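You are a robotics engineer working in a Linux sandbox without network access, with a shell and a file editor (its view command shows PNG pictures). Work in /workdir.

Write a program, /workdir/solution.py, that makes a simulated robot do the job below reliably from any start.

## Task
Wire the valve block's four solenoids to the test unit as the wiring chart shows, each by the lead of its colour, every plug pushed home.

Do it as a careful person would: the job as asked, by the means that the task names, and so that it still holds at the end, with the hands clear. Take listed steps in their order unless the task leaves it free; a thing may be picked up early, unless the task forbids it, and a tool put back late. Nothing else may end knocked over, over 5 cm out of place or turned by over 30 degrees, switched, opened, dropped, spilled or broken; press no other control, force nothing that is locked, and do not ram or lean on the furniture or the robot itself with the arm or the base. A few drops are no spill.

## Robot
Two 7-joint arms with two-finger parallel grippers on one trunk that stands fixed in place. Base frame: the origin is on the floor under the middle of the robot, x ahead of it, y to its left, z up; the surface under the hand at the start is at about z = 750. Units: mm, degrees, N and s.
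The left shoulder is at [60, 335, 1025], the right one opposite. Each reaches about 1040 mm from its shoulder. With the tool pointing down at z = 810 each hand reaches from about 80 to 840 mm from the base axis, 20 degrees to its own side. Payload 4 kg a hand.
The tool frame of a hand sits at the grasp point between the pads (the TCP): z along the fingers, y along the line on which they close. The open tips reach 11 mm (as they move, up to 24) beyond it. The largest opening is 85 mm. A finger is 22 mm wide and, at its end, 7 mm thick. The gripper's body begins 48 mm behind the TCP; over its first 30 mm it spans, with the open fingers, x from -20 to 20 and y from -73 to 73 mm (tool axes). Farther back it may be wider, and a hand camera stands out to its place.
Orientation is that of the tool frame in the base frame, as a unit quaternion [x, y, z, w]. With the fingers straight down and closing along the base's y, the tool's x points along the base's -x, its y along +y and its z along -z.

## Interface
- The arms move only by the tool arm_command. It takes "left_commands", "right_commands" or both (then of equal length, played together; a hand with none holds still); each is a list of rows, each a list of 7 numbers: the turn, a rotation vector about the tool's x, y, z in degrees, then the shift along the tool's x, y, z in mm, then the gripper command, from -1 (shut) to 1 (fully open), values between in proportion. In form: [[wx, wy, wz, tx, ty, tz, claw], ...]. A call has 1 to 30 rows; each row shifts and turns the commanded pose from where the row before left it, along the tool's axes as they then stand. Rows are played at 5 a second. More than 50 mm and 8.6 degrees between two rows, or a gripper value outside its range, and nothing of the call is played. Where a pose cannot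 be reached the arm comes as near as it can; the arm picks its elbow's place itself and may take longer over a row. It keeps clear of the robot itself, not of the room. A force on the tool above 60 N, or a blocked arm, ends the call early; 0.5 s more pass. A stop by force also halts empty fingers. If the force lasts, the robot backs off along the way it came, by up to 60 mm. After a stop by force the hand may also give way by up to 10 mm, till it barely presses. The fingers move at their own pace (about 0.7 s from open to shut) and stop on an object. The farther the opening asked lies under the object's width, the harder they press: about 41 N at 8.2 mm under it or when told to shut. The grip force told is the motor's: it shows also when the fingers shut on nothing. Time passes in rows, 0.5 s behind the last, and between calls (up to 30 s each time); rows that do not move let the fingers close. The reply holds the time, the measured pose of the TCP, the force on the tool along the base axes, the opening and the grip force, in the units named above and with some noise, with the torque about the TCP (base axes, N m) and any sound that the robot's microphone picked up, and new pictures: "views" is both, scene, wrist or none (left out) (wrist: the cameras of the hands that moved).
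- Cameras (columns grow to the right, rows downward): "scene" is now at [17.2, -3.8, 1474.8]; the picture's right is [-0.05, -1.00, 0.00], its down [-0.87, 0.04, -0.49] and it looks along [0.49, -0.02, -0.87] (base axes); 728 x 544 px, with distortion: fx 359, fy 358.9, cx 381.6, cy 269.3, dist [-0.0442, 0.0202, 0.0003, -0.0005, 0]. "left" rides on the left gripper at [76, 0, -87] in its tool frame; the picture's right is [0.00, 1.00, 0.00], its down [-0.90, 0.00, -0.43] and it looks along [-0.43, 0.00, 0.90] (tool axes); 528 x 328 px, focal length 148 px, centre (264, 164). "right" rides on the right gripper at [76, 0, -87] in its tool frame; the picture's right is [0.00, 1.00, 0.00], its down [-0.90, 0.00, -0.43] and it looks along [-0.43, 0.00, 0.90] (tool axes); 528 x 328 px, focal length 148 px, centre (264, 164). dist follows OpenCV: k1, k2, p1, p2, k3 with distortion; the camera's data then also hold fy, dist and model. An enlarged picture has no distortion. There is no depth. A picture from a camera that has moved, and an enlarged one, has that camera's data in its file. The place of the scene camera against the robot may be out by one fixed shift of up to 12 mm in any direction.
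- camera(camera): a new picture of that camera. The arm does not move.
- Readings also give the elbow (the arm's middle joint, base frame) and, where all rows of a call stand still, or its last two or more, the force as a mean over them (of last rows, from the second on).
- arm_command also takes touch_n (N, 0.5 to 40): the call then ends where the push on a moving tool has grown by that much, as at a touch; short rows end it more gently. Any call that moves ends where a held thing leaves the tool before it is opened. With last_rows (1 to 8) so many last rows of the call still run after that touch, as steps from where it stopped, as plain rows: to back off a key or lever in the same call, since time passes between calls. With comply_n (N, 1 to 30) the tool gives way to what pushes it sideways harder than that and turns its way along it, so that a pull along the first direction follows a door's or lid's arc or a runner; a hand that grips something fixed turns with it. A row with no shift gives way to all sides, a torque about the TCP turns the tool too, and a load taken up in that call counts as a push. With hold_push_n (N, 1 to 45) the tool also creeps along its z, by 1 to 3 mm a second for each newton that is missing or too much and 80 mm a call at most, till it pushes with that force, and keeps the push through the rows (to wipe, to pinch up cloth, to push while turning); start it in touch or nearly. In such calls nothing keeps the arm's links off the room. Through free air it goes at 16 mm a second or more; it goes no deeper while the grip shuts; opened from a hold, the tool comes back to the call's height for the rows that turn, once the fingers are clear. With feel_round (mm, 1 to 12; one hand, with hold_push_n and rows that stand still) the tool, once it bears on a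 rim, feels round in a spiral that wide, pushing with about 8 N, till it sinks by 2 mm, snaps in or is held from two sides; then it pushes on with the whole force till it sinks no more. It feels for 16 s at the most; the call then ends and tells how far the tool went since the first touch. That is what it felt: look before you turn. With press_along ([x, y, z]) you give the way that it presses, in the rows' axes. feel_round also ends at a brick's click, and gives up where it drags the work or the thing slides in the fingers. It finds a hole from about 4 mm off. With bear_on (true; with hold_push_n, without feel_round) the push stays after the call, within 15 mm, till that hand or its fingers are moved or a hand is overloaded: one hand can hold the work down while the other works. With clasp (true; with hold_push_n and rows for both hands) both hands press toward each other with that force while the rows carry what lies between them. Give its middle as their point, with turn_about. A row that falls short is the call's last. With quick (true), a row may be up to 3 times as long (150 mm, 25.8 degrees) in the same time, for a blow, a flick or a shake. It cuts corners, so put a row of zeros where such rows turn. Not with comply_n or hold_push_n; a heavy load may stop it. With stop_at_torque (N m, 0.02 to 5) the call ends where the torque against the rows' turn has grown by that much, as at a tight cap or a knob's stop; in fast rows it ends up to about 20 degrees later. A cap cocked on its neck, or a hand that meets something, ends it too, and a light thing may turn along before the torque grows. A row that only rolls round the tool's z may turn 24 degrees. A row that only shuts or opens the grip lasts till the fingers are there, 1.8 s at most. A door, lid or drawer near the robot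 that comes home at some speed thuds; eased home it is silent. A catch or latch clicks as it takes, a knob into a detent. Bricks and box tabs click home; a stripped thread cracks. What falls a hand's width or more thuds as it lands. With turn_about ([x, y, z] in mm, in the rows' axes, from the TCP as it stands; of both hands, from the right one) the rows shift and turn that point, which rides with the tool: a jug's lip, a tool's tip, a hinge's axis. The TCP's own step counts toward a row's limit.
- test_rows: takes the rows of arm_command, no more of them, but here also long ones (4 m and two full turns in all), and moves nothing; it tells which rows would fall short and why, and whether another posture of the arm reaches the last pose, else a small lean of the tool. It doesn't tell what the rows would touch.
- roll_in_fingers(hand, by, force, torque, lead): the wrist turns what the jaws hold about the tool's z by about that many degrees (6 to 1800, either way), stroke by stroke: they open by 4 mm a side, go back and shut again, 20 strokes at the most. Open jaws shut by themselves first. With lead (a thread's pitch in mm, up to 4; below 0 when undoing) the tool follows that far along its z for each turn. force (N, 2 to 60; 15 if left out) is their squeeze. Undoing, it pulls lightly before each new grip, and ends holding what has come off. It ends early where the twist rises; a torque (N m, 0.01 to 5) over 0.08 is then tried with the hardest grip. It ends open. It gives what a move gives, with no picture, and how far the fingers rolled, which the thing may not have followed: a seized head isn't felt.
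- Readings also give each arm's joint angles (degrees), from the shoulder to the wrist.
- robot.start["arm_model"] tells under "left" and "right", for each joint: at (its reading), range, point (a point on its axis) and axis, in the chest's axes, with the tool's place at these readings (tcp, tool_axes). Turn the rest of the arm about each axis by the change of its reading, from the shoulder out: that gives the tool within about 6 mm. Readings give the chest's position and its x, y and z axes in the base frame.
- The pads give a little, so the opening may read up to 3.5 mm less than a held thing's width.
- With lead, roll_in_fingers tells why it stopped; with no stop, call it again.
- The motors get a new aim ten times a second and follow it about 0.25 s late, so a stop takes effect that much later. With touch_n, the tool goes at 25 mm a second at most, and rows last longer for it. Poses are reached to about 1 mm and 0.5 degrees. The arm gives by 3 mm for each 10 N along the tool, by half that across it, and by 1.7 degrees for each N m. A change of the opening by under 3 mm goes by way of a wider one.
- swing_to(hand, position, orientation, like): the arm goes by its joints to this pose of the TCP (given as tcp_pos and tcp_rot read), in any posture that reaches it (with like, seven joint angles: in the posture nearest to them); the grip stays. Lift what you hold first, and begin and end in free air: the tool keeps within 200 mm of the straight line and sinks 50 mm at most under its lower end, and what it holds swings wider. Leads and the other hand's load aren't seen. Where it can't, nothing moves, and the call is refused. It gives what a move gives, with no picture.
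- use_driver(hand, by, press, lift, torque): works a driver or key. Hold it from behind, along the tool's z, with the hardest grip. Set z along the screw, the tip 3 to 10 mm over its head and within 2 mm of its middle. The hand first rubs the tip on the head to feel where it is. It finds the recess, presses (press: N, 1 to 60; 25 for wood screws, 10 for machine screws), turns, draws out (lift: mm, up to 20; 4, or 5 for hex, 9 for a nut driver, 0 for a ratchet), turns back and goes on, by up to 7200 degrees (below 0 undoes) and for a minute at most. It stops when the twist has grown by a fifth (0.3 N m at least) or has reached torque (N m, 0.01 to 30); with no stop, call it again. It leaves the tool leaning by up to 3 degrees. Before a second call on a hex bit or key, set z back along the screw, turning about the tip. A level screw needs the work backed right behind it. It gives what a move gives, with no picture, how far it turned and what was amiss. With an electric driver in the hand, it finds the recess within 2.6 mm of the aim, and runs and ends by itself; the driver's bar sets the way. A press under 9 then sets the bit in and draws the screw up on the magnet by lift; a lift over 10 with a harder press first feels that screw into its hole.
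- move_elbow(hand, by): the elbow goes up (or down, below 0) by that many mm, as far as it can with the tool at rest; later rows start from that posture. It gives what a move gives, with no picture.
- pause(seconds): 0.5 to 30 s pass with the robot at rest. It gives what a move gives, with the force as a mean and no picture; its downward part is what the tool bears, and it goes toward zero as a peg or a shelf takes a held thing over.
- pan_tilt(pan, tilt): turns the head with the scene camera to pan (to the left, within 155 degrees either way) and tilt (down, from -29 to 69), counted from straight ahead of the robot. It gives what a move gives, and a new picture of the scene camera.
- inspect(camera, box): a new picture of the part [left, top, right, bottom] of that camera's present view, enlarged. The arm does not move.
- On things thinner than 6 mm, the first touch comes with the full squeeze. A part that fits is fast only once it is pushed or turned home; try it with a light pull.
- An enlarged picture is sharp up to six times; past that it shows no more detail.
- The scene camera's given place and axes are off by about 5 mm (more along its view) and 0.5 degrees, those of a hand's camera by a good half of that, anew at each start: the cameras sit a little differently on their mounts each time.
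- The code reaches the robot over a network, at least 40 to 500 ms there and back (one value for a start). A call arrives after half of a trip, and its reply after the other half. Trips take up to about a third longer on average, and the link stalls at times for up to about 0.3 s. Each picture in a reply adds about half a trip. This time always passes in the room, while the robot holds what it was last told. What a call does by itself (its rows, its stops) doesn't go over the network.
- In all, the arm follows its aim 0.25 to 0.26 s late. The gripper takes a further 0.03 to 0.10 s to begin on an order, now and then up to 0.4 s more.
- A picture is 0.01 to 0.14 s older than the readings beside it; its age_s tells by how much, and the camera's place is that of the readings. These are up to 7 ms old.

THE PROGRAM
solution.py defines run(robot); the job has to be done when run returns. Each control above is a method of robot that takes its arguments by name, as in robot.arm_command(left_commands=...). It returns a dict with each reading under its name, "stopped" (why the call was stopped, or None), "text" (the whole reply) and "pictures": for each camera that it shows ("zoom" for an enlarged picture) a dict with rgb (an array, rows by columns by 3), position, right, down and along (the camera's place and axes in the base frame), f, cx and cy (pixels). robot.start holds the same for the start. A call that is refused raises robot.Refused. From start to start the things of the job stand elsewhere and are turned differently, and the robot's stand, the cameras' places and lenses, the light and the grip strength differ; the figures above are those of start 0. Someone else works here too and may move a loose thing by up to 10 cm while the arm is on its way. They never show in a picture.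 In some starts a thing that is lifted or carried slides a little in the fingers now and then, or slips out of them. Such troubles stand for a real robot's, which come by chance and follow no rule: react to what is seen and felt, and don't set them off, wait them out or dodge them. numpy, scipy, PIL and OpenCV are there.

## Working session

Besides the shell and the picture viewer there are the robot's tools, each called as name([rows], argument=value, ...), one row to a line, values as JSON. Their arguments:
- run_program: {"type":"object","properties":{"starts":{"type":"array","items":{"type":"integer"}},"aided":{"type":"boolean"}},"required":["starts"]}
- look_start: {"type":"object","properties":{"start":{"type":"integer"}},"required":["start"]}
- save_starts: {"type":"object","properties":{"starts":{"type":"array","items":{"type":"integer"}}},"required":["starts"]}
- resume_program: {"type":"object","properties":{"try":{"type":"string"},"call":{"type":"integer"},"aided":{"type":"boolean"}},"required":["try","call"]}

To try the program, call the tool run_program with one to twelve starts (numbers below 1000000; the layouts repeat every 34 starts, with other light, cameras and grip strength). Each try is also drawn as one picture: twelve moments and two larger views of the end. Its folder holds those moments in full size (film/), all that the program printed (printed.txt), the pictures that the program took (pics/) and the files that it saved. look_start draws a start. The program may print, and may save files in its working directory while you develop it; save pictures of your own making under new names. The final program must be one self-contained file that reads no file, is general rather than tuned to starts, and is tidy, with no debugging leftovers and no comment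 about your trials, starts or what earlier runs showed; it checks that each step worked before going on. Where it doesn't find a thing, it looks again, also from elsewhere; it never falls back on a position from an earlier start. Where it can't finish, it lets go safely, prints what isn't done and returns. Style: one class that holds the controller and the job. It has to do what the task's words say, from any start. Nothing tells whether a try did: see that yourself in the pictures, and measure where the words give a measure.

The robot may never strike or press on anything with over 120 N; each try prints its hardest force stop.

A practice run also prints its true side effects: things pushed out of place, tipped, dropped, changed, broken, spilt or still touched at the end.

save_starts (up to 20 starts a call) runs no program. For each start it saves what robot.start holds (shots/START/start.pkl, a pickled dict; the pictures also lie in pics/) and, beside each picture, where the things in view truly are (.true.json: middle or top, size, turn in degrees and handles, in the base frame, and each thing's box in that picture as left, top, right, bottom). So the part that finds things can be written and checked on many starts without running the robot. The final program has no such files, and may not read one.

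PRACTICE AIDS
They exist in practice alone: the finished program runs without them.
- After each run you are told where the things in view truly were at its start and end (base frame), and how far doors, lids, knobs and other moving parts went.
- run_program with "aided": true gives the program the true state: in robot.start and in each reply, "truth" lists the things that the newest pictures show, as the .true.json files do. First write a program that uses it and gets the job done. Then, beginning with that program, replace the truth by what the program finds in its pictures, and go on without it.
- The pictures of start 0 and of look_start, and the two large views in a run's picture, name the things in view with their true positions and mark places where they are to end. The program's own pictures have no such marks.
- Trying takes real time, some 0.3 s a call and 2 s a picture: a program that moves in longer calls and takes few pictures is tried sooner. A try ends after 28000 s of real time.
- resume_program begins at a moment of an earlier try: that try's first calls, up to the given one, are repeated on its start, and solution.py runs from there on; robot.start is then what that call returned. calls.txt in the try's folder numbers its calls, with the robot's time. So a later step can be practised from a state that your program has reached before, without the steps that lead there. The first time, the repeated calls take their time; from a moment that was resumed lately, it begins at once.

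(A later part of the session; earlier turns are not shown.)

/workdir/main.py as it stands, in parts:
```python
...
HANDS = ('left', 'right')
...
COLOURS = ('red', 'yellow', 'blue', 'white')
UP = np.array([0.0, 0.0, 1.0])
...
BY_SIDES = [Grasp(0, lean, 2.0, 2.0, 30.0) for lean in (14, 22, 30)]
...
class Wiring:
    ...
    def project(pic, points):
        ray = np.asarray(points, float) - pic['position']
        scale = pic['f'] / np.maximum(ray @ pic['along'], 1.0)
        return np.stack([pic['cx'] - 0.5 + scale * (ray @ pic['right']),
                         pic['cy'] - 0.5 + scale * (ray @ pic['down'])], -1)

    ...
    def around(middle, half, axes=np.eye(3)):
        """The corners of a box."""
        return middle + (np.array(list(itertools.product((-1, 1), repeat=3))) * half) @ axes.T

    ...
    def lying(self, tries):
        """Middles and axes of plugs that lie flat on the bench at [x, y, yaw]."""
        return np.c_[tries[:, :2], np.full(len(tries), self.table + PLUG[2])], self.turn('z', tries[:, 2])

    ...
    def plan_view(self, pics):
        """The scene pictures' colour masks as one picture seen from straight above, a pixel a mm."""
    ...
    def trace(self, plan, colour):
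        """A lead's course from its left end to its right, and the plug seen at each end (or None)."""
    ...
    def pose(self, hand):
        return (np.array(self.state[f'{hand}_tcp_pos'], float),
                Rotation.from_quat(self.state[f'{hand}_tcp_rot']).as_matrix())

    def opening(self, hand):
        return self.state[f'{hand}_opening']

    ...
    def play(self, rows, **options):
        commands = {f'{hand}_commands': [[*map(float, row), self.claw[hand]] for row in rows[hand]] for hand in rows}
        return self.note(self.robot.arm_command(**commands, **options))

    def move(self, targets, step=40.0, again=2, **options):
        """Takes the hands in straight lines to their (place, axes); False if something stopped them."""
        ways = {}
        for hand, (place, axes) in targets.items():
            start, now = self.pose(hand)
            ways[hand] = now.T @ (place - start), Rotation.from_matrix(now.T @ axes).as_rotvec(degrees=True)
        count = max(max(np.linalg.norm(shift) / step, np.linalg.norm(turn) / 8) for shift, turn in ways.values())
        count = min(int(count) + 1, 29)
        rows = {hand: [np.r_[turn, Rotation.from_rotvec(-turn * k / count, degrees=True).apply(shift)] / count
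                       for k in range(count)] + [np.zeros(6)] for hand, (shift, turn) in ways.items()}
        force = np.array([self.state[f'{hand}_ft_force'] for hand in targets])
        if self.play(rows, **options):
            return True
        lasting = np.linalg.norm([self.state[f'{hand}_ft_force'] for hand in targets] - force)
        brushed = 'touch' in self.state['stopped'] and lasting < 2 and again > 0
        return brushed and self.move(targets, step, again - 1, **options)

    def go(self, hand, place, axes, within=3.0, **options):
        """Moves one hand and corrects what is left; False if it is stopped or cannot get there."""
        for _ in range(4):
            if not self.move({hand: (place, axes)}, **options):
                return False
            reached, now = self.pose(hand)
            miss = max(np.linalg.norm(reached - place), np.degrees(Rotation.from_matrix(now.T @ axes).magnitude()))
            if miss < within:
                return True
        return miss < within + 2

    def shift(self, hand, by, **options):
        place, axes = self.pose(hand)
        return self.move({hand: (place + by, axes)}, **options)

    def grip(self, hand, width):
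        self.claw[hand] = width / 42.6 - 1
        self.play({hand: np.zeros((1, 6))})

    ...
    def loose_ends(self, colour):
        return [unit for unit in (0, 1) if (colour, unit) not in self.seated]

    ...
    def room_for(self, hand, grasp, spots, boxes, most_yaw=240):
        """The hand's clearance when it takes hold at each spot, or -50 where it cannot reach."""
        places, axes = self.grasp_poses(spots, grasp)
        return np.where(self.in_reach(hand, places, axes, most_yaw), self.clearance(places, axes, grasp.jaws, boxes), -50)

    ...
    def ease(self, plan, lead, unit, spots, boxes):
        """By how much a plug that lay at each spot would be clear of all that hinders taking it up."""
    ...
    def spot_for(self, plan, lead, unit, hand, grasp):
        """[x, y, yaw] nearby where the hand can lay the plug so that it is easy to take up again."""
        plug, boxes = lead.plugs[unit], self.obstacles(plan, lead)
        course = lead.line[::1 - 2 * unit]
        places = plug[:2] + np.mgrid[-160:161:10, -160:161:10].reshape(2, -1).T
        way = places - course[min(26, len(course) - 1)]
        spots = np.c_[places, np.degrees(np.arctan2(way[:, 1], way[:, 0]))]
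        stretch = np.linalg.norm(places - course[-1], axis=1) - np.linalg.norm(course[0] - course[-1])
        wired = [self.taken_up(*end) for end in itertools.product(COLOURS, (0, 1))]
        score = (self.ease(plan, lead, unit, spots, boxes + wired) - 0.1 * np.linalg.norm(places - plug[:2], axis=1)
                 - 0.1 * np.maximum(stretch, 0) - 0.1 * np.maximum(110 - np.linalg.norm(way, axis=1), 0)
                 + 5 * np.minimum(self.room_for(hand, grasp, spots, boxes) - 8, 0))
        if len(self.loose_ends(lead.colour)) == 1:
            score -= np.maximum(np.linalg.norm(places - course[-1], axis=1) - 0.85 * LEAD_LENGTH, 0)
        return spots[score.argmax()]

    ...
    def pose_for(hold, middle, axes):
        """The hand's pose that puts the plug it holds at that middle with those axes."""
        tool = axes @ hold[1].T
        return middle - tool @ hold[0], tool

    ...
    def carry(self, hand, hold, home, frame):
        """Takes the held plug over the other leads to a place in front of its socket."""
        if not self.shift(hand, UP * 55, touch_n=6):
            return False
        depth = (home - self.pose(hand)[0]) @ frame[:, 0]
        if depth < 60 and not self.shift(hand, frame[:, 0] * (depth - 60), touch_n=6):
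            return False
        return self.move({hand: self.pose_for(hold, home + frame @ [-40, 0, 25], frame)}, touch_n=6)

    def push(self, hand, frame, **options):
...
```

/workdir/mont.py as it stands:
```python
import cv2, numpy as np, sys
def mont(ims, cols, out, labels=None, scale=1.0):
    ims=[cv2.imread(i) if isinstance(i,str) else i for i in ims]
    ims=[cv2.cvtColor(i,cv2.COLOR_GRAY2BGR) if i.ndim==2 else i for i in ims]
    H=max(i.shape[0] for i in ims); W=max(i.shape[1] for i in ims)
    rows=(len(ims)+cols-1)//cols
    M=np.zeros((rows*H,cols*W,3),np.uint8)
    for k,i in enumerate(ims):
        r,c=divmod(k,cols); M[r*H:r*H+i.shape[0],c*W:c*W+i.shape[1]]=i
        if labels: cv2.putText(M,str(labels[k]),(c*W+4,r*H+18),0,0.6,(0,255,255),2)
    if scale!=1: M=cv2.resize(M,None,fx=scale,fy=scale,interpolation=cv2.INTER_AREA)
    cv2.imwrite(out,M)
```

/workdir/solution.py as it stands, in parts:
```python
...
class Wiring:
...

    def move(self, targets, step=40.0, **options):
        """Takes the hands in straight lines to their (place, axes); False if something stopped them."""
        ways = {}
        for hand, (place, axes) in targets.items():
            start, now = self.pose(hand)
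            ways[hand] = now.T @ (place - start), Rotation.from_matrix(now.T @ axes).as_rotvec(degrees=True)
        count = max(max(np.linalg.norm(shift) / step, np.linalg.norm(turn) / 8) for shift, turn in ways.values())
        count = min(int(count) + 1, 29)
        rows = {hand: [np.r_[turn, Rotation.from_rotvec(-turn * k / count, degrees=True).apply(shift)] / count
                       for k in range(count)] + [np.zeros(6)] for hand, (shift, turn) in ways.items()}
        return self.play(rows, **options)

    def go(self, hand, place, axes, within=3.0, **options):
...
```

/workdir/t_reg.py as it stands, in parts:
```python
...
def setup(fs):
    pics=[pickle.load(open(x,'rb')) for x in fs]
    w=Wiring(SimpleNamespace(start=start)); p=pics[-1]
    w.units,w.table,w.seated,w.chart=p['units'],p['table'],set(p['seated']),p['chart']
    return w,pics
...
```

```bash
cd /workdir && python3 - <<'E'
s=open('main.py').read()
def rep(a,b,n=1):
    global s
    assert s.count(a)==n,(a,s.count(a))
    s=s.replace(a,b)
rep('''        force = np.array([self.state[f'{hand}_ft_force'] for hand in targets])
        if self.play(rows, **options):
            return True
        lasting = np.linalg.norm([self.state[f'{hand}_ft_force'] for hand in targets] - force)
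        brushed = 'touch' in self.state['stopped'] and lasting < 2 and again > 0
        return brushed and self.move(targets, step, again - 1, **options)
''','''        return self.play(rows, **options)
''')
rep("step=40.0, again=2, **options","step=40.0, **options")
rep('''        """Moves one hand and corrects what is left; False if it is stopped or cannot get there."""
        for _ in range(4):
            if not self.move({hand: (place, axes)}, **options):
                return False
            reached''','''        """Moves one hand and corrects what is left; False if it cannot get there. One light touch may pass."""
        touched = False
        for _ in range(4):
            if not self.move({hand: (place, axes)}, **options):
                if touched or 'as was asked' not in self.state['stopped']:
                    return False
                touched = True
            reached''')
rep('''        if not self.shift(hand, UP * 55, touch_n=6):
            return False
        depth = (home - self.pose(hand)[0]) @ frame[:, 0]
        if depth < 60 and not self.shift(hand, frame[:, 0] * (depth - 60), touch_n=6):
            return False
        return self.move({hand: self.pose_for(hold, home + frame @ [-40, 0, 25], frame)}, touch_n=6)
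''','''        place, axes = self.pose(hand)
        back = frame[:, 0] * min((home - place) @ frame[:, 0] - 60, 0)
        return (self.go(hand, place + UP * 55, axes, within=5, touch_n=6)
                and (not back.any() or self.go(hand, place + UP * 55 + back, axes, within=5, touch_n=6))
                and self.go(hand, *self.pose_for(hold, home + frame @ [-40, 0, 25], frame), within=5, touch_n=6))
''')
open('main.py','w').write(s)
E
cat > dbg.py <<'E'


import pickle, traceback, time as _time


class Debug(Wiring):
    def __init__(self, robot):
        super().__init__(robot)
        self.f = open('log.txt', 'w'); self.n = 0; self.calls = 0; self.truth = None; self.ctx = ''; self.low = 9999; self.story = []
        outer = self

        class Proxy:
            start = robot.start
            Refused = robot.Refused
            def __getattr__(s, name):
                def call(**kw):
                    r = getattr(robot, name)(**kw)
                    outer.calls += 1
                    if r.get('truth'): outer.truth = r['truth']
                    if name != 'inspect' and name != 'pan_tilt':
                        h = kw.get('hand') or ('left' if 'left_commands' in kw else 'right')
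                        outer.low = min(outer.low, r['left_elbow'][2], r['right_elbow'][2])
                        extra = [l for l in r['text'].split('\n') if l and not l.startswith(('left', 'right', 'chest', 'head', 'time', 'stopped'))]
                        opts = ' '.join(f'{k[:5]}{v}' for k, v in kw.items() if k in ('touch_n', 'feel_round', 'hold_push_n'))
                        outer.log(f"   #{outer.calls} t{r['time']:.0f} {name[:5]} {h[0]} {opts} {list(map(float, r[h + '_tcp_pos']))} F{list(map(float, r[h + '_ft_force']))} o{r[h + '_opening']} j{[round(v) for v in r[h + '_joint angles']]} e{r[h + '_elbow'][2]:.0f}", (r['stopped'] or '').split(';')[0].split('): ')[-1], str(extra)[:200] if extra else '')
                        if 'pop' in str(r.get('heard')): outer.story.append('POP')
                        if 'thud' in str(r.get('heard')): outer.story.append('THUD')
                        if 'left the tool' in str(r['stopped']): outer.story.append('LOST')
                    return r
                return call
        self.robot = Proxy()

    def log(self, *a):
        print(*a, file=self.f, flush=True)

    def look(self, camera, points):
        pic = super().look(camera, points)
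        self.n += 1
        name = f'p{self.n:03d}_{camera}{self.ctx}'
        pickle.dump(dict(pic, truth=self.truth, pose={h: self.pose(h) for h in HANDS}, units=self.units, table=self.table, seated=set(self.seated), chart=self.chart), open(name + '.pkl', 'wb'))
        self.log('   pic', name)
        return pic

    def find_units(self):
        super().find_units()
        self.log('UNITS', [(m.round(2).tolist(), round(float(np.degrees(np.arctan2(a[1, 0], a[0, 0]))), 2)) for m, a in self.units], {k: v.round(2).tolist() for k, v in self.mount.items()})

    def survey(self):
        self.ctx = '_survey'
        plan = super().survey()
        self.ctx = ''
        im = np.zeros(plan['covered'].shape + (3,), np.uint8)
        im[plan['masks']['mat'] > .5] = (30, 60, 30); im[plan['covered']] = (80, 80, 80)
        for c, bgr in zip(COLOURS, ((0, 0, 255), (0, 255, 255), (255, 80, 0), (255, 255, 255))): im[plan['masks'][c] > .5] = bgr
        for L in plan['leads']:
            cv2.polylines(im, [self.project(plan, np.c_[L.line, np.full(len(L.line), self.table + 2)]).astype(np.int32)], False, (255, 0, 255))
            for p in L.plugs:
                if p is not None:
                    m, a = self.lying(p[None]); q = self.project(plan, [m[0], m[0] + a[0][:, 0] * 35]).astype(int)
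                    cv2.arrowedLine(im, tuple(map(int, q[0])), tuple(map(int, q[1])), (0, 255, 0), 1)
        cv2.imwrite(f'plan{self.n:03d}.png', im[60:520, 180:940])
        self.log(f'SURVEY #{self.calls} plan{self.n:03d}', ' | '.join(f"{L.colour} L{5 * len(L.line)} " + ' '.join('-' if p is None else str(p.round().astype(int).tolist()) for p in L.plugs) for L in plan['leads']), 'out', [None if v is None else round(v) for v in plan['out'].values()])
        return plan

    def steps_for(self, plan, lead, unit):
        r = super().steps_for(plan, lead, unit)
        self.log('  opt', lead.colour, unit, [(round(float(c), 1), a.__name__[:4]) for c, a, m in r])
        return r

    def plan_pull(self, plan, lead, unit):
        r = super().plan_pull(plan, lead, unit)
        self.log('PULL', lead.colour, unit, r and (r[0], r[1].spin, r[2].round().tolist(), r[3].round().tolist()))
        return r

    def spot_for(self, *a):
        r = super().spot_for(*a); self.log('SPOT', r.round()); return r

    def draw_out(self, plan, lead, unit):
        self.story.append(f'draw-{lead.colour[0]}{unit}'); super().draw_out(plan, lead, unit)

    def lay_aside(self, plan, lead, unit, hand, grasp):
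        self.story.append(f'aside-{lead.colour[0]}{unit}' + 'E' * (grasp.spin != 0)); self.log('ASIDE'); super().lay_aside(plan, lead, unit, hand, grasp)

    def plug_in(self, plan, lead, unit, hand, grasp):
        self.story.append(f'{lead.colour[0]}{unit}' + (f'@{grasp.lean}' if grasp.lean != 14 else '')); super().plug_in(plan, lead, unit, hand, grasp)

    def press_home(self, colour, unit, out):
        self.story.append(f'press-{colour[0]}{unit}'); self.log('PRESS', colour, unit, out); super().press_home(colour, unit, out)

    def inhand(self, hand, hold, tag):
        place, axes = self.pose(hand)
        if not self.truth: return
        self.ctx = '_' + tag
        self.look(hand, self.around(place + axes @ hold[0], [26, 26, 12], axes))
        self.ctx = ''
        T = [t for t in self.truth if t['name'] == self.colour + ' plug']
        if T:
            t = min(T, key=lambda t: np.linalg.norm(t['centre'] - place))
            self.log('INHAND', tag, hold[0].round(1), f"true-belief(plug axes) {(hold[1].T @ (axes.T @ (t['centre'] - place) - hold[0])).round(1)} tilt {t['tilt']} yaw {t['yaw']} size {t['size']}")

    def pick(self, plan, lead, unit, hand, grasp):
        self.colour = lead.colour
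        self.log('PICK', hand, lead.colour, unit, lead.plugs[unit].round(1), tuple(map(float, grasp)))
        self.ctx = '_pick'
        r = super().pick(plan, lead, unit, hand, grasp)
        self.ctx = ''
        if not r: self.log('PICK FAILED'); self.story.append(f'!pick({self.opening(hand):.0f})')
        return r

    def carry(self, hand, hold, home, frame):
        r = super().carry(hand, hold, home, frame)
        if r: self.inhand(hand, hold, 'carried')
        else: self.log('CARRY FAILED'); self.story.append('!carry')
        return r

    def insert(self, hand, hold, home, frame):
        r = super().insert(hand, hold, home, frame)
        place, axes = self.pose(hand)
        self.log('INSERT', r, 'off', (frame.T @ (place + axes @ hold[0] - home)).round(1))
        if not r: self.story.append('!insert')
        return r


def run(robot):
    d = Debug(robot)
    try:
        d.run()
    except Exception:
        traceback.print_exc(file=d.f); d.f.flush()
        print(traceback.format_exc()[-600:])
    print('seated', len(d.seated), 'elbow', d.low, ' '.join(d.story))
E
cat > t_plan.py <<'E'
from t_reg import *
import time
def go(fs):
    w,pics=setup(fs); plan=w.plan_view(pics)
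    plan['leads']=[L for L in (w.trace(plan,c) for c in COLOURS) if L]
    print(fs[1])
    for L in plan['leads']:
        for u in w.loose_ends(L.colour):
            t=time.time(); st=w.steps_for(plan,L,u); t=time.time()-t
            msg=f"  {L.colour}{u} {None if L.plugs[u] is None else L.plugs[u].round()} "+' '.join(f"{a.__name__[:4]}:{c:.1f}"+(f"({m[0][0]},{m[1].spin},{m[1].lean})" if m else '') for c,a,m in st)
            if len(st)==2:
                t=time.time(); msg+=f" spot {w.spot_for(plan,L,u,*st[1][2]).round()} {time.time()-t:.1f}s"
            if len(st)<=2 and '-p' in sys.argv:
                t=time.time(); r=w.plan_pull(plan,L,u); msg+=f" pull {r and (r[0],r[2].round(),r[3].round())} {time.time()-t:.1f}s"
            print(msg)
if __name__=='__main__':
  for a in sys.argv[1:]:
    if a[0]=='-': continue
    r,n=a.split(':'); D=glob.glob(f'runs/{r}')[0]; n=int(n)
    go([f'{D}/p{k:03d}_scene_survey.pkl' for k in (n-1,n)])
E
python3 t_plan.py -p 008_start0:15 008_start1:15 008_start3:15 008_start6:15 008_start6:26
```

```text
runs/008_start0/p015_scene_survey.pkl
  red0 [367. 257.  84.] draw:3.5 plug:0.2(l,0,14) lay_:3.0(l,0,14)
  red1 [ 284. -233.  -95.] draw:3.5 plug:10.3(r,0,14) lay_:3.0(r,0,14)
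  yellow0 [237. 223. 105.] draw:3.5 plug:-0.1(l,0,14) lay_:3.0(l,0,14)
  yellow1 [ 350. -262.  -78.] draw:3.5 plug:-0.2(r,0,14) lay_:3.0(r,0,14)
  blue0 [538. 295.  89.] draw:3.5 lay_:1.0(l,90,14) spot [528. 335.  89.] 0.2s pull ('right', array([ 482., -139.,  -98.]), array([-58.,  16.,   0.])) 0.5s
  blue1 [ 474. -197.  -95.] draw:3.5 plug:5.2(r,0,14) lay_:2.0(r,0,14)
  white0 [462. 310.  97.] draw:3.5 plug:-0.2(l,0,14) lay_:3.0(l,0,14)
  white1 [ 514. -184.  -83.] draw:3.5 lay_:1.0(r,90,14) spot [ 384. -134. -149.] 0.3s pull ('left', array([ 459.,  188., -100.]), array([-10.,  39.,   0.])) 1.0s
runs/008_start1/p015_scene_survey.pkl
  red0 [285. 320.  98.] draw:3.5 plug:6.1(l,0,14) lay_:3.0(l,0,14)
  red1 [ 315. -172.  -95.] draw:3.5 plug:0.2(r,0,14) lay_:3.0(r,0,14)
  yellow0 [354. 233.  83.] draw:3.5 plug:4.8(l,0,14) lay_:3.0(l,0,14)
  yellow1 [ 276. -256.  -96.] draw:3.5 plug:5.7(r,0,14) lay_:3.0(r,0,14)
  blue0 [478.  93.  82.] draw:3.5 lay_:1.0(l,-90,14) spot [378.  73. 123.] 0.2s pull ('right', array([ 443.,  -46., -104.]), array([ -80., -139.,    0.])) 1.4s
  blue1 [ 425. -398.  -94.] draw:3.5 plug:-0.2(r,0,14) lay_:3.0(r,0,14)
  white0 [475. 187.  88.] draw:3.5 lay_:1.0(l,-90,14) spot [385. 177. 122.] 0.2s pull ('right', array([ 478., -136.,  -87.]), array([  -0., -260.,    0.])) 1.3s
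  white1 [ 467. -309.  -88.] draw:3.5 plug:0.2(r,0,14) lay_:2.0(r,0,14)
runs/008_start3/p015_scene_survey.pkl
  red0 [280. 187.  87.] draw:3.5 plug:11.5(l,0,14) lay_:3.0(l,0,14)
  red1 [ 245. -310.  -95.] draw:3.5 plug:-0.1(r,0,30) lay_:3.0(r,0,30)
  yellow0 [365.  74.  91.] draw:3.5 plug:4.8(l,0,14) lay_:3.0(l,0,14)
  yellow1 [ 475. -396.  -87.] draw:3.5 plug:4.8(r,0,14) lay_:3.0(r,0,14)
  blue0 [504. 195.  94.] draw:3.5 lay_:1.0(l,-90,14) spot [434. 225. 111.] 0.2s pull ('right', array([510., -67., -73.]), array([-225., -130.,    0.])) 0.5s
  blue1 [ 506. -303.  -87.] draw:3.5 lay_:1.0(r,90,14) spot [ 356. -273. -149.] 0.3s pull ('right', array([510., -67., -73.]), array([-225., -130.,    0.])) 0.5s
  white0 [457. 157.  81.] draw:3.5 plug:0.2(l,0,14) lay_:2.0(l,0,14)
  white1 [ 386. -341.  -95.] draw:3.5 plug:0.2(r,0,14) lay_:3.0(r,0,14)
runs/008_start6/p015_scene_survey.pkl
  red0 [523. 166.  81.] draw:3.5 lay_:1.0(l,-90,22) spot [383. 116. 146.] 0.2s pull ('left', array([ 484.,   30., -111.]), array([-193.,  -52.,    0.])) 1.5s
  red1 [ 385. -311.  -98.] draw:3.5 plug:0.2(r,0,14) lay_:3.0(r,0,14)
  yellow0 [332. 325.  85.] draw:3.5 plug:0.6(l,0,14) lay_:3.0(l,0,14)
  yellow1 [ 281. -167.  -96.] draw:3.5 plug:4.9(r,0,14) lay_:3.0(r,0,14)
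  blue0 [409. 196. 109.] draw:3.5 plug:4.8(l,0,14) lay_:2.0(l,0,14)
  blue1 [ 516. -281.  -79.] draw:3.5 plug:0.5(r,0,14) lay_:3.0(r,0,14)
  white0 [498. 302.  92.] draw:3.5 lay_:1.0(l,-90,14) spot [438. 322. 110.] 0.2s pull ('left', array([520.,   6., -85.]), array([-141.,  141.,    0.])) 0.4s
  white1 [ 520. -194.  -88.] draw:3.5 lay_:1.0(r,90,14) spot [ 440. -234. -117.] 0.3s pull ('left', array([520.,   6., -85.]), array([-141.,  141.,    0.])) 0.4s
runs/008_start6/p026_scene_survey.pkl
  red0 [409. 139.  42.] draw:3.5 lay_:1.0(l,90,-14) spot [349. 159.  78.] 0.2s pull ('right', array([345., -99., -64.]), array([  -0., -280.,    0.])) 0.9s
  red1 [ 384. -312.  -83.] draw:3.5 plug:0.6(r,0,14) lay_:3.0(r,0,14)
  yellow1 [ 283. -164.  -94.] draw:3.5 plug:13.2(r,0,14) lay_:3.0(r,0,14)
  blue0 None draw:3.5 pull ('right', array([ 373., -102.,  -60.]), array([  31., -116.,    0.])) 0.7s
  blue1 [ 497. -252.  -38.] draw:3.5 plug:1.0(r,0,14) lay_:2.0(r,0,14)
  white0 [416. 111.  48.] draw:3.5 lay_:1.0(l,90,14) spot [436.  81.  25.] 0.2s pull ('left', array([ 374.,   66., -138.]), array([ 69., -40.,   0.])) 1.0s
  white1 [ 461. -194.    3.] draw:3.5 plug:-0.2(r,0,14) lay_:2.0(r,0,14)
```

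```bash
cd /workdir && python3 - <<'E'
s=open('main.py').read()
def rep(a,b,n=1):
    global s
    assert s.count(a)==n,(a,s.count(a))
    s=s.replace(a,b)
rep("course[min(26, len(course) - 1)]","course[min(40, len(course) - 1)]")
rep('''        score = (self.ease(plan, lead, unit, spots, boxes + wired) - 0.1 * np.linalg.norm(places - plug[:2], axis=1)
                 - 0.1 * np.maximum(stretch, 0) - 0.1 * np.maximum(110 - np.linalg.norm(way, axis=1), 0)
                 + 5 * np.minimum(self.room_for(hand, grasp, spots, boxes) - 8, 0))
''','''        score = (self.ease(plan, lead, unit, spots, boxes) - 0.1 * np.linalg.norm(places - plug[:2], axis=1)
                 - 0.1 * np.maximum(stretch, 0) - 0.1 * np.maximum(170 - np.linalg.norm(way, axis=1), 0)
                 + 5 * np.minimum(self.room_for(hand, grasp, spots, boxes) - 8, 0)
                 + np.minimum(self.room_for(hand, BY_SIDES[0], spots, wired) - 12, 0))
''')
open('main.py','w').write(s)
E
python3 t_plan.py 008_start0:15 008_start3:15 008_start6:15 | grep spot; cat main.py dbg.py > solution.py
```

```text
  blue0 [538. 295.  89.] draw:3.5 lay_:1.0(l,90,14) spot [528. 335.  89.] 0.2s
  white1 [ 514. -184.  -83.] draw:3.5 lay_:1.0(r,90,14) spot [ 394. -164. -120.] 0.3s
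  blue0 [504. 195.  94.] draw:3.5 lay_:1.0(l,-90,14) spot [434. 215. 106.] 0.2s
  blue1 [ 506. -303.  -87.] draw:3.5 lay_:1.0(r,90,14) spot [ 446. -333. -107.] 0.3s
  red0 [523. 166.  81.] draw:3.5 lay_:1.0(l,-90,22) spot [383. 136. 117.] 0.2s
  white0 [498. 302.  92.] draw:3.5 lay_:1.0(l,-90,14) spot [428. 312. 108.] 0.4s
  white1 [ 520. -194.  -88.] draw:3.5 lay_:1.0(r,90,14) spot [ 460. -234. -104.] 0.5s
```

run_program(starts=[0,1,3,6], aided=true)

```text
start 0: the program ran to its end; ended at 393 s after 201 calls; force stops 0; side effects: none; picture: runs/010_start0/film.png
truly, at the start (base frame, mm): red lead middle [328.0, 11.0, 753.0]; red plug middle [368.0, 255.0, 758.0], turned -10.0 degrees; red plug middle [285.0, -232.0, 758.0], turned 175.0 degrees; yellow lead middle [289.0, -21.0, 754.0]; yellow plug middle [238.0, 221.0, 758.0], turned 14.0 degrees; yellow plug middle [350.0, -261.0, 758.0], turned -168.0 degrees; blue lead middle [516.0, 46.0, 753.0]; blue plug middle [540.0, 293.0, 758.0], turned -3.0 degrees; blue plug middle [474.0, -197.0, 758.0], turned 177.0 degrees; white lead middle [484.0, 62.0, 754.0]; white plug middle [464.0, 309.0, 758.0], turned 7.0 degrees; white plug middle [514.0, -184.0, 758.0], turned -172.0 degrees; needle bearing middle [435.0, 410.0, 760.0], turned -90.0 degrees; planet pinion middle [500.0, 400.0, 760.0], turned -90.0 degrees; pinion washer middle [375.0, 410.0, 762.0], turned -90.0 degrees; pin cap middle [320.0, 410.0, 755.0], turned -90.0 degrees
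truly, at the end (base frame, mm): red lead middle [427.0, -8.0, 775.0]; red plug middle [522.0, 162.0, 792.0], turned -89.0 degrees; red plug middle [522.0, -186.0, 793.0], turned -90.0 degrees; yellow lead middle [449.0, -82.0, 779.0]; yellow plug middle [522.0, 114.0, 793.0], turned -89.0 degrees; yellow plug middle [522.0, -281.0, 792.0], turned -91.0 degrees; blue lead middle [410.0, -7.0, 768.0]; blue plug middle [522.0, 66.0, 793.0], turned -90.0 degrees; blue plug middle [522.0, -138.0, 792.0], turned -90.0 degrees; white lead middle [431.0, -60.0, 765.0]; white plug middle [522.0, 18.0, 792.0], turned -91.0 degrees; white plug middle [558.0, -215.0, 758.0], turned -131.0 degrees; lugged steel plate middle [396.0, -665.0, 812.0], turned -90.0 degrees; splined hub middle [370.0, -540.0, 774.0], turned -90.0 degrees; lugged steel plate middle [436.0, -665.0, 812.0], turned -90.0 degrees; pinion washer middle [375.0, 530.0, 762.0], turned -90.0 degrees
Stopped: nothing that was tried has helped
Not done: the white lead is not plugged into the valve block.
seated 7 elbow 1274.1 w0 b1 y1 y0 r0 r1 aside-b0E b0 draw-w1 draw-w1 draw-w1 draw-w1

start 1: the program ran to its end; ended at 441 s after 235 calls; force stops 0; side effects: none; picture: runs/010_start1/film.png
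truly, at the start (base frame, mm): red lead middle [303.0, 73.0, 753.0]; red plug middle [286.0, 319.0, 758.0], turned 7.0 degrees; red plug middle [315.0, -171.0, 758.0], turned 175.0 degrees; yellow lead middle [319.0, -12.0, 754.0]; yellow plug middle [355.0, 233.0, 758.0], turned -9.0 degrees; yellow plug middle [277.0, -256.0, 758.0], turned 174.0 degrees; blue lead middle [444.0, -151.0, 754.0]; blue plug middle [478.0, 93.0, 758.0], turned -10.0 degrees; blue plug middle [426.0, -398.0, 758.0], turned 175.0 degrees; white lead middle [470.0, -61.0, 753.0]; white plug middle [475.0, 187.0, 758.0], turned -1.0 degrees; white plug middle [467.0, -309.0, 758.0], turned 179.0 degrees; planet pinion middle [500.0, 400.0, 760.0], turned -90.0 degrees; needle bearing middle [435.0, 410.0, 760.0], turned -90.0 degrees; pinion washer middle [375.0, 410.0, 762.0], turned -90.0 degrees; planet pinion middle [500.0, 470.0, 760.0], turned -90.0 degrees
truly, at the end (base frame, mm): red lead middle [427.0, -9.0, 777.0]; red plug middle [522.0, 162.0, 793.0], turned -90.0 degrees; red plug middle [522.0, -185.0, 792.0], turned -91.0 degrees; yellow lead middle [448.0, -83.0, 781.0]; yellow plug middle [522.0, 113.0, 792.0], turned -89.0 degrees; yellow plug middle [522.0, -282.0, 792.0], turned -91.0 degrees; blue lead middle [401.0, -36.0, 766.0]; blue plug middle [522.0, 66.0, 792.0], turned -90.0 degrees; blue plug middle [522.0, -138.0, 792.0], turned -89.0 degrees; white lead middle [406.0, -98.0, 770.0]; white plug middle [522.0, 18.0, 793.0], turned -90.0 degrees; white plug middle [522.0, -234.0, 792.0], turned -90.0 degrees; lugged steel plate middle [396.0, -665.0, 812.0], turned -90.0 degrees; lugged steel plate middle [436.0, -665.0, 812.0], turned -90.0 degrees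; splined hub middle [370.0, -540.0, 774.0], turned -90.0 degrees; pinion washer middle [375.0, 470.0, 762.0], turned -90.0 degrees
seated 8 elbow 1309.7 b1 b0@30 w1 y0 r1 y1 aside-w0E w0 r0

start 3: the program ran to its end; ended at 449 s after 233 calls; force stops 0; side effects: none; picture: runs/010_start3/film.png
truly, at the start (base frame, mm): red lead middle [265.0, -62.0, 753.0]; red plug middle [282.0, 185.0, 758.0], turned -4.0 degrees; red plug middle [247.0, -309.0, 758.0], turned 176.0 degrees; yellow lead middle [418.0, -160.0, 754.0]; yellow plug middle [367.0, 73.0, 758.0], turned 0.0 degrees; yellow plug middle [475.0, -393.0, 758.0], turned -177.0 degrees; blue lead middle [506.0, -54.0, 753.0]; blue plug middle [505.0, 194.0, 758.0], turned 0.0 degrees; blue plug middle [507.0, -302.0, 758.0], turned -180.0 degrees; white lead middle [421.0, -91.0, 753.0]; white plug middle [457.0, 155.0, 758.0], turned -8.0 degrees; white plug middle [386.0, -336.0, 758.0], turned 179.0 degrees
truly, at the end (base frame, mm): red lead middle [427.0, -6.0, 774.0]; red plug middle [522.0, 162.0, 792.0], turned -89.0 degrees; red plug middle [522.0, -185.0, 792.0], turned -92.0 degrees; yellow lead middle [444.0, -86.0, 777.0]; yellow plug middle [522.0, 113.0, 792.0], turned -87.0 degrees; yellow plug middle [522.0, -281.0, 792.0], turned -92.0 degrees; blue lead middle [413.0, -42.0, 767.0]; blue plug middle [522.0, 66.0, 792.0], turned -90.0 degrees; blue plug middle [522.0, -138.0, 793.0], turned -89.0 degrees; white lead middle [415.0, -81.0, 770.0]; white plug middle [522.0, 18.0, 792.0], turned -90.0 degrees; white plug middle [522.0, -234.0, 792.0], turned -91.0 degrees; lugged steel plate middle [396.0, -665.0, 812.0], turned -90.0 degrees; lugged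 steel plate middle [436.0, -665.0, 812.0], turned -90.0 degrees; splined hub middle [370.0, -540.0, 774.0], turned -90.0 degrees; pinion washer middle [375.0, 470.0, 762.0], turned -90.0 degrees
seated 8 elbow 1319.8 r1@30 w0 y0 w1 aside-b0E b0 r0 aside-b1E b1 aside-y1E y1

start 6: the program ran to its end; ended at 567 s after 268 calls; force stops 0; side effects: none; picture: runs/010_start6/film.png
truly, at the start (base frame, mm): red lead middle [452.0, -71.0, 753.0]; red plug middle [524.0, 167.0, 758.0], turned -8.0 degrees; red plug middle [385.0, -310.0, 758.0], turned 173.0 degrees; yellow lead middle [307.0, 80.0, 753.0]; yellow plug middle [332.0, 327.0, 758.0], turned -6.0 degrees; yellow plug middle [281.0, -166.0, 758.0], turned 174.0 degrees; blue lead middle [478.0, -39.0, 754.0]; blue plug middle [409.0, 198.0, 758.0], turned 18.0 degrees; blue plug middle [516.0, -281.0, 758.0], turned -168.0 degrees; white lead middle [508.0, 56.0, 753.0]; white plug middle [499.0, 303.0, 758.0], turned 2.0 degrees; white plug middle [519.0, -191.0, 758.0], turned -178.0 degrees; planet pinion middle [500.0, 500.0, 760.0], turned -90.0 degrees; needle bearing middle [435.0, 510.0, 760.0], turned -90.0 degrees; pinion washer middle [375.0, 510.0, 762.0], turned -90.0 degrees; pin cap middle [320.0, 510.0, 755.0], turned -90.0 degrees
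truly, at the end (base frame, mm): red lead middle [433.0, 91.0, 768.0]; red plug middle [522.0, 262.0, 793.0], turned -89.0 degrees; red plug middle [522.0, -86.0, 792.0], turned -90.0 degrees; yellow lead middle [454.0, 16.0, 781.0]; yellow plug middle [522.0, 214.0, 792.0], turned -89.0 degrees; yellow plug middle [522.0, -182.0, 793.0], turned -90.0 degrees; blue lead middle [408.0, 59.0, 767.0]; blue plug middle [522.0, 166.0, 792.0], turned -89.0 degrees; blue plug middle [522.0, -38.0, 792.0], turned -90.0 degrees; white lead middle [516.0, -2.0, 759.0]; white plug middle [522.0, 118.0, 792.0], turned -90.0 degrees; white plug middle [519.0, -201.0, 758.0], turned 150.0 degrees; lugged steel plate middle [396.0, -565.0, 812.0], turned -90.0 degrees; lugged steel plate middle [436.0, -565.0, 812.0], turned -90.0 degrees; lugged steel plate middle [476.0, -565.0, 812.0], turned -90.0 degrees; lugged steel plate middle [516.0, -565.0, 812.0], turned -90.0 degrees
Stopped: nothing that was tried has helped
Not done: the white lead is not plugged into the valve block.
seated 7 elbow 1281.7 r1 b0 b1 y0 aside-r0E aside-w0E w0 r0 aside-y1 draw-y1 draw-w1 y1 draw-w1 draw-w1 draw-w1
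```

```bash
cd /workdir; cat > story.py <<'E'
import sys,glob,cv2
from mont import mont
D=sys.argv[1]; fs=sorted(glob.glob(D+'/plan*.png'))
if len(sys.argv)>2: fs=fs[int(sys.argv[2]):int(sys.argv[3])]
mont(fs,4,'v/b.png',[f[-11:-4] for f in fs],0.62)
E
python3 story.py runs/010_start0 0 12; grep -v "^   " runs/010_start0/log.txt | grep -v "^  opt" | cut -c1-220 | head -60
```

```text
UNITS [([534.19, 91.19, 791.42], -0.01), ([534.31, -210.06, 792.12], -0.02)] {'left': [-1.7, -0.08, -1.09, 0.39, 0.03, -0.29], 'right': [0.8, -4.88, 0.7, 0.0, 0.01, 0.17], 'scene': [-9.1, 1.68, 3.44, -0.07, -0.21, -0.52]
SURVEY #27 plan015 red L515 [367, 258, 83] [283, -233, -97] | yellow L510 [237, 223, 104] [350, -262, -77] | blue L510 [539, 295, 89] [473, -197, -93] | white L510 [462, 310, 97] [514, -184, -81] out []
PICK left white 0 [462.5 310.5  96.6] (0.0, 14.0, 2.0, 2.0, 30.0)
INHAND carried [-1.5  0.  21.5] true-belief(plug axes) [-1.7 -0.6 -0.6] tilt 90 yaw -90.0 size [18.0, 16.0, 46.0]
INSERT True off [ 2.8 -1.   1.5]
SURVEY #51 plan019 red L515 [367, 258, 82] [283, -233, -98] | yellow L510 [237, 223, 104] [350, -262, -77] | blue L510 [538, 295, 89] [474, -198, -95] | white L520 - - out [-2]
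PICK right blue 1 [ 473.5 -197.6  -95. ] (0.0, 14.0, 2.0, 2.0, 30.0)
INHAND carried [-1.8 -0.  20.6] true-belief(plug axes) [ 0.4 -0.5 -0.1] tilt 90 yaw -91.0 size [18.0, 16.0, 46.0]
INSERT True off [1.3 0.1 1. ]
SURVEY #74 plan023 red L515 [367, 258, 83] [284, -233, -96] | yellow L510 [237, 223, 104] [350, -261, -78] | blue L525 [538, 279, 72] - | white L540 - - out [-1, -1]
PICK right yellow 1 [ 349.8 -261.5  -77.7] (0.0, 14.0, 2.0, 2.0, 30.0)
INHAND carried [-1.7  0.  20.2] true-belief(plug axes) [ 0.2  0.4 -0.5] tilt 90 yaw -91.0 size [18.0, 16.0, 46.0]
INSERT True off [0.9 0.6 1. ]
SURVEY #93 plan027 red L515 [367, 258, 83] [283, -234, -98] | yellow L535 [263, 106, 107] - | blue L525 [538, 279, 77] - | white L540 - - out [-2, -1, -2]
PICK left yellow 0 [262.6 105.7 107.1] (0.0, 14.0, 2.0, 2.0, 30.0)
INHAND carried [-2.6 -0.  21.2] true-belief(plug axes) [-0.8  0.5 -0.3] tilt 90 yaw -89.0 size [18.0, 16.0, 46.0]
INSERT True off [ 2.6 -0.9  1.5]
SURVEY #115 plan031 red L515 [367, 258, 83] [283, -234, -98] | yellow L535 - - | blue L525 [538, 279, 73] - | white L540 - - out [-2, -1, -1, -2]
PICK left red 0 [367.1 257.7  82.5] (0.0, 14.0, 2.0, 2.0, 30.0)
INHAND carried [-1.9  0.  19.6] true-belief(plug axes) [-1.  -0.3 -0.3] tilt 90 yaw -90.0 size [18.0, 16.0, 46.0]
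INSERT True off [ 2.1 -0.9  1.5]
SURVEY #139 plan035 red L530 - [285, -224, -99] | yellow L535 - - | blue L530 [538, 279, 77] - | white L540 - - out [-2, -1, -2, -2, -2]
PICK right red 1 [ 284.9 -224.3  -98.9] (0.0, 14.0, 2.0, 2.0, 30.0)
INHAND carried [-2.1 -0.  20.6] true-belief(plug axes) [ 0.6 -0.4 -0.4] tilt 90 yaw -90.0 size [18.0, 16.0, 46.0]
INSERT True off [1.2 0.4 0.9]
SURVEY #161 plan039 red L545 - - | yellow L535 - - | blue L530 [538, 279, 72] - | white L475 - - out [-2, -1, -2, -2, -2, -2]
ASIDE
SPOT [508. 279.  74.]
PICK left blue 0 [538.1 278.7  72.4] (90.0, 14.0, 5.0, 9.3, 36.0)
SURVEY #175 plan042 red L545 - - | yellow L540 - - | blue L530 [508, 281, 77] - | white L475 - - out [-1, -1, -2, -2, -2, -2]
PICK left blue 0 [508.4 281.4  77. ] (0.0, 14.0, 2.0, 2.0, 30.0)
INHAND carried [-1.9  0.  20.1] true-belief(plug axes) [-1.   0.5  0.1] tilt 90 yaw -89.0 size [18.0, 16.0, 46.0]
INSERT True off [ 2.4 -0.9  1.9]
SURVEY #193 plan046 red L545 - - | yellow L540 - - | blue L545 - - | white L465 - - out [-1, -2, -2, -2, -1, -2, -2]
PULL white 1 None
SURVEY #195 plan048 red L540 - - | yellow L540 - - | blue L545 - - | white L465 - - out [-1, -2, -2, -2, -1, -2, -2]
PULL white 1 None
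SURVEY #197 plan050 red L540 - - | yellow L540 - - | blue L545 - - | white L465 - - out [-1, -2, -1, -2, -1, -2, -2]
PULL white 1 None
SURVEY #199 plan052 red L540 - - | yellow L540 - - | blue L545 - - | white L465 - - out [-2, -2, -1, -2, -1, -2, -2]
PULL white 1 None
SURVEY #201 plan054 red L540 - - | yellow L540 - - | blue L545 - - | white L465 - - out [-1, -2, -1, -2, -1, -2, -2]
```

View /workdir/v/b.png

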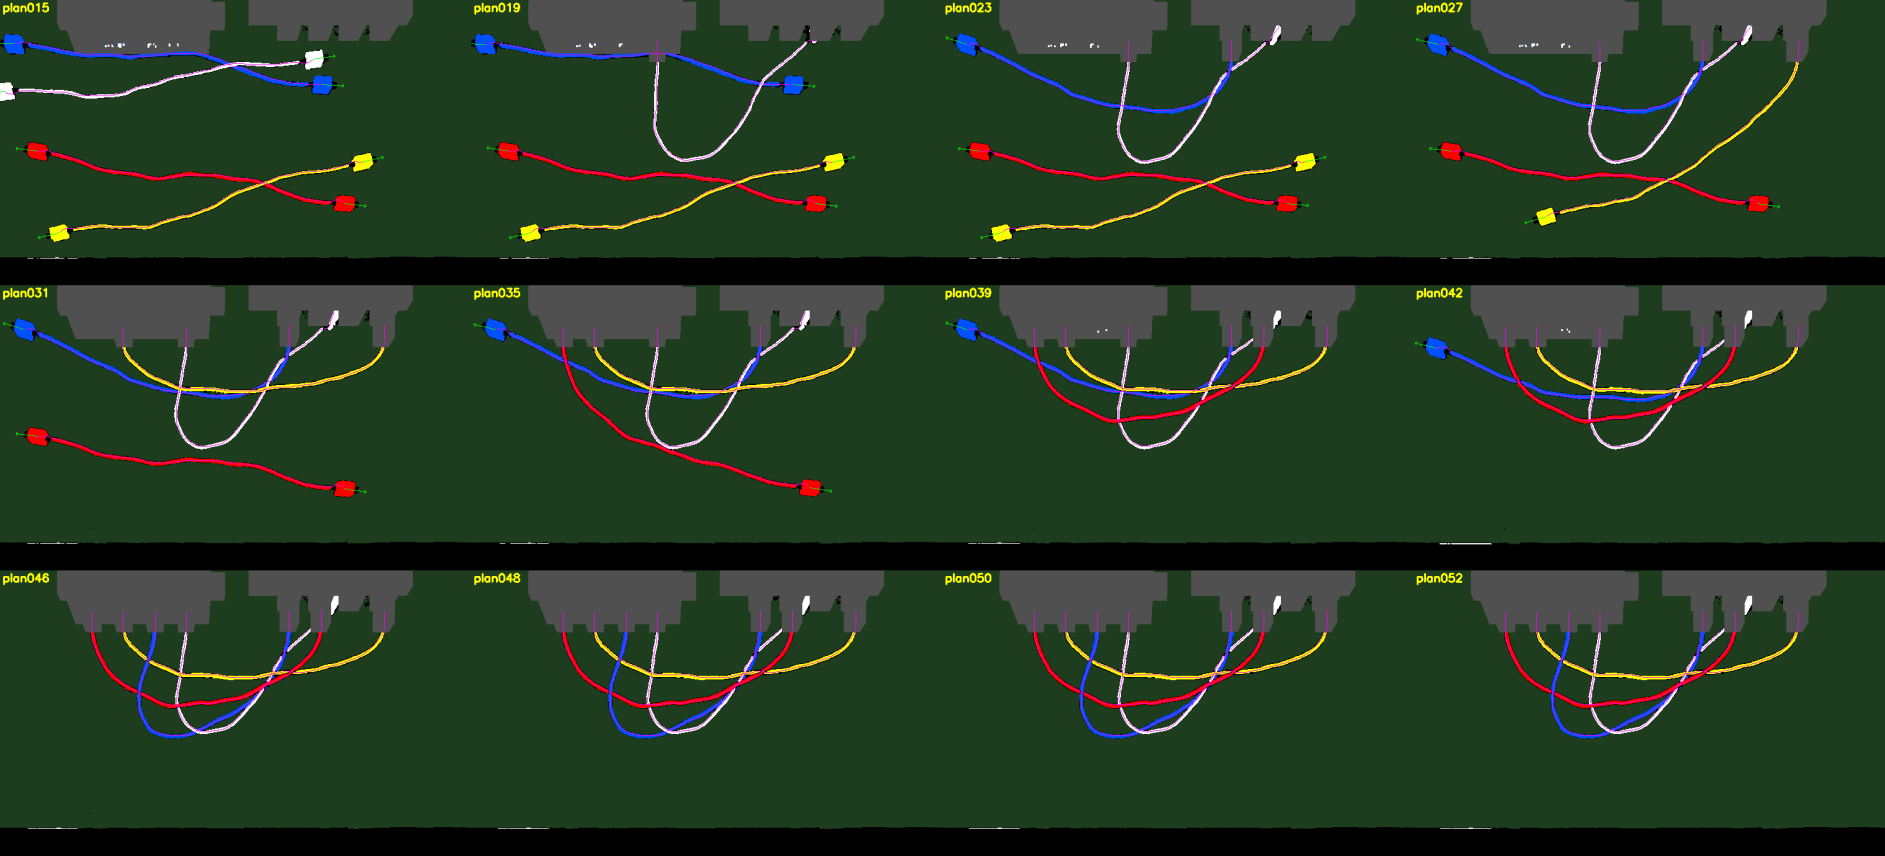

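```bash
cd /workdir && python3 story.py runs/010_start6 0 16; grep -v "^   " runs/010_start6/log.txt | grep -v "^  opt\|INHAND\|INSERT" | cut -c1-200 | head -44
```

```text
UNITS [([534.42, 188.77, 790.68], -0.1), ([534.7, -110.38, 791.68], -0.23)] {'left': [-1.23, 0.22, -5.27, 0.04, -0.0, 0.15], 'right': [-1.17, 0.33, -2.12, -0.04, 0.19, 0.08], 'scene': [-8.33, 2.07, 5.
SURVEY #27 plan015 red L510 [523, 166, 84] [385, -311, -96] | yellow L510 [332, 325, 84] [281, -167, -97] | blue L505 [409, 197, 109] [516, -282, -73] | white L510 [498, 301, 91] [521, -194, -85] out 
PICK right red 1 [ 384.8 -310.8  -96.3] (0.0, 14.0, 2.0, 2.0, 30.0)
SURVEY #53 plan019 red L510 [523, 235, 98] - | yellow L510 [332, 325, 84] [281, -167, -97] | blue L505 [408, 200, 111] [516, -281, -79] | white L510 [498, 302, 92] [521, -194, -87] out [-2]
PICK left blue 0 [408.4 199.9 110.8] (0.0, 14.0, 2.0, 2.0, 30.0)
SURVEY #77 plan023 red L510 [522, 240, 105] - | yellow L510 [332, 325, 84] [281, -167, -96] | blue L520 - [509, -250, -70] | white L510 [498, 302, 92] [520, -193, -86] out [-2, -2]
PICK right blue 1 [ 509.  -250.1  -69.8] (0.0, 14.0, 2.0, 2.0, 30.0)
SURVEY #102 plan027 red L525 [531, 316, 87] - | yellow L510 [332, 325, 84] [281, -167, -97] | blue L540 - - | white L510 [498, 302, 92] [520, -193, -87] out [-2, -1, -1]
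PICK left yellow 0 [332.4 325.2  84.1] (0.0, 14.0, 2.0, 2.0, 30.0)
SURVEY #125 plan031 red L525 [530, 316, 86] - | yellow L530 - [282, -163, -95] | blue L540 - - | white L510 [498, 302, 92] [520, -193, -86] out [-2, -2, -1, -1]
ASIDE
SPOT [450. 326.  92.]
PICK left red 0 [530.4 316.3  86.3] (-90.0, 22.0, 5.0, 9.3, 36.0)
SURVEY #140 plan034 red L520 [451, 330, 103] - | yellow L530 - [282, -163, -94] | blue L540 - - | white L510 [498, 302, 92] [520, -193, -85] out [-2, -2, -1, -1]
ASIDE
SPOT [388. 272. 123.]
PICK left white 0 [498.2 301.6  91.9] (-90.0, 14.0, 5.0, 9.3, 36.0)
SURVEY #158 plan037 red L520 [451, 330, 103] - | yellow L530 - [282, -163, -95] | blue L540 - - | white L505 [389, 270, 123] [520, -193, -86] out [-2, -2, -1, -2]
PICK left white 0 [389.5 270.2 123.5] (0.0, 14.0, 2.0, 2.0, 30.0)
SURVEY #181 plan041 red L520 [451, 330, 103] - | yellow L525 - [273, -180, -97] | blue L540 - - | white L510 - [519, -201, -118] out [-1, -1, -1, -2, -2]
PICK left red 0 [450.9 330.1 103.3] (0.0, 14.0, 2.0, 2.0, 30.0)
SURVEY #199 plan045 red L540 - - | yellow L520 - [271, -181, -108] | blue L540 - - | white L510 - [519, -201, -118] out [-1, -1, -2, -1, -1, -2]
ASIDE
SPOT [ 321. -141. -118.]
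PICK right yellow 1 [ 270.9 -180.7 -107.8] (0.0, 14.0, 2.0, 2.0, 30.0)
SURVEY #215 plan048 red L540 - - | yellow L530 - [318, -148, -151] | blue L540 - - | white L510 - [520, -201, -118] out [-1, -1, -2, -1, -2, -2]
PULL yellow 1 ('right', 0, [392.0, -112.0, -160.0], [40.0, 0.0, 0.0])
SURVEY #235 plan051 red L540 - - | yellow L535 - [356, -148, -159] | blue L540 - - | white L510 - [520, -201, -118] out [-1, -1, -1, -1, -2, -2]
PULL white 1 None
SURVEY #237 plan053 red L540 - - | yellow L540 - [356, -148, -158] | blue L540 - - | white L510 - [520, -201, -119] out [-1, -1, -1, -1, -2, -2]
PICK right yellow 1 [ 356.1 -147.7 -157.6] (0.0, 14.0, 2.0, 2.0, 30.0)
SURVEY #262 plan057 red L540 - - | yellow L530 - - | blue L540 - - | white L310 - - out [-1, -1, -2, -1, -1, -1, -2]
PULL white 1 None
SURVEY #264 plan059 red L540 - - | yellow L530 - - | blue L540 - - | white L310 - - out [-1, -1, -2, -1, -1, -1, -2]
PULL white 1 None
SURVEY #266 plan061 red L540 - - | yellow L530 - - | blue L540 - - | white L310 - - out [-1, -1, -3, -1, -1, -1, -2]
PULL white 1 None
SURVEY #268 plan063 red L540 - - | yellow L530 - - | blue L540 - - | white L310 - - out [-1, -1, -2, -1, -1, -2, -2]
```

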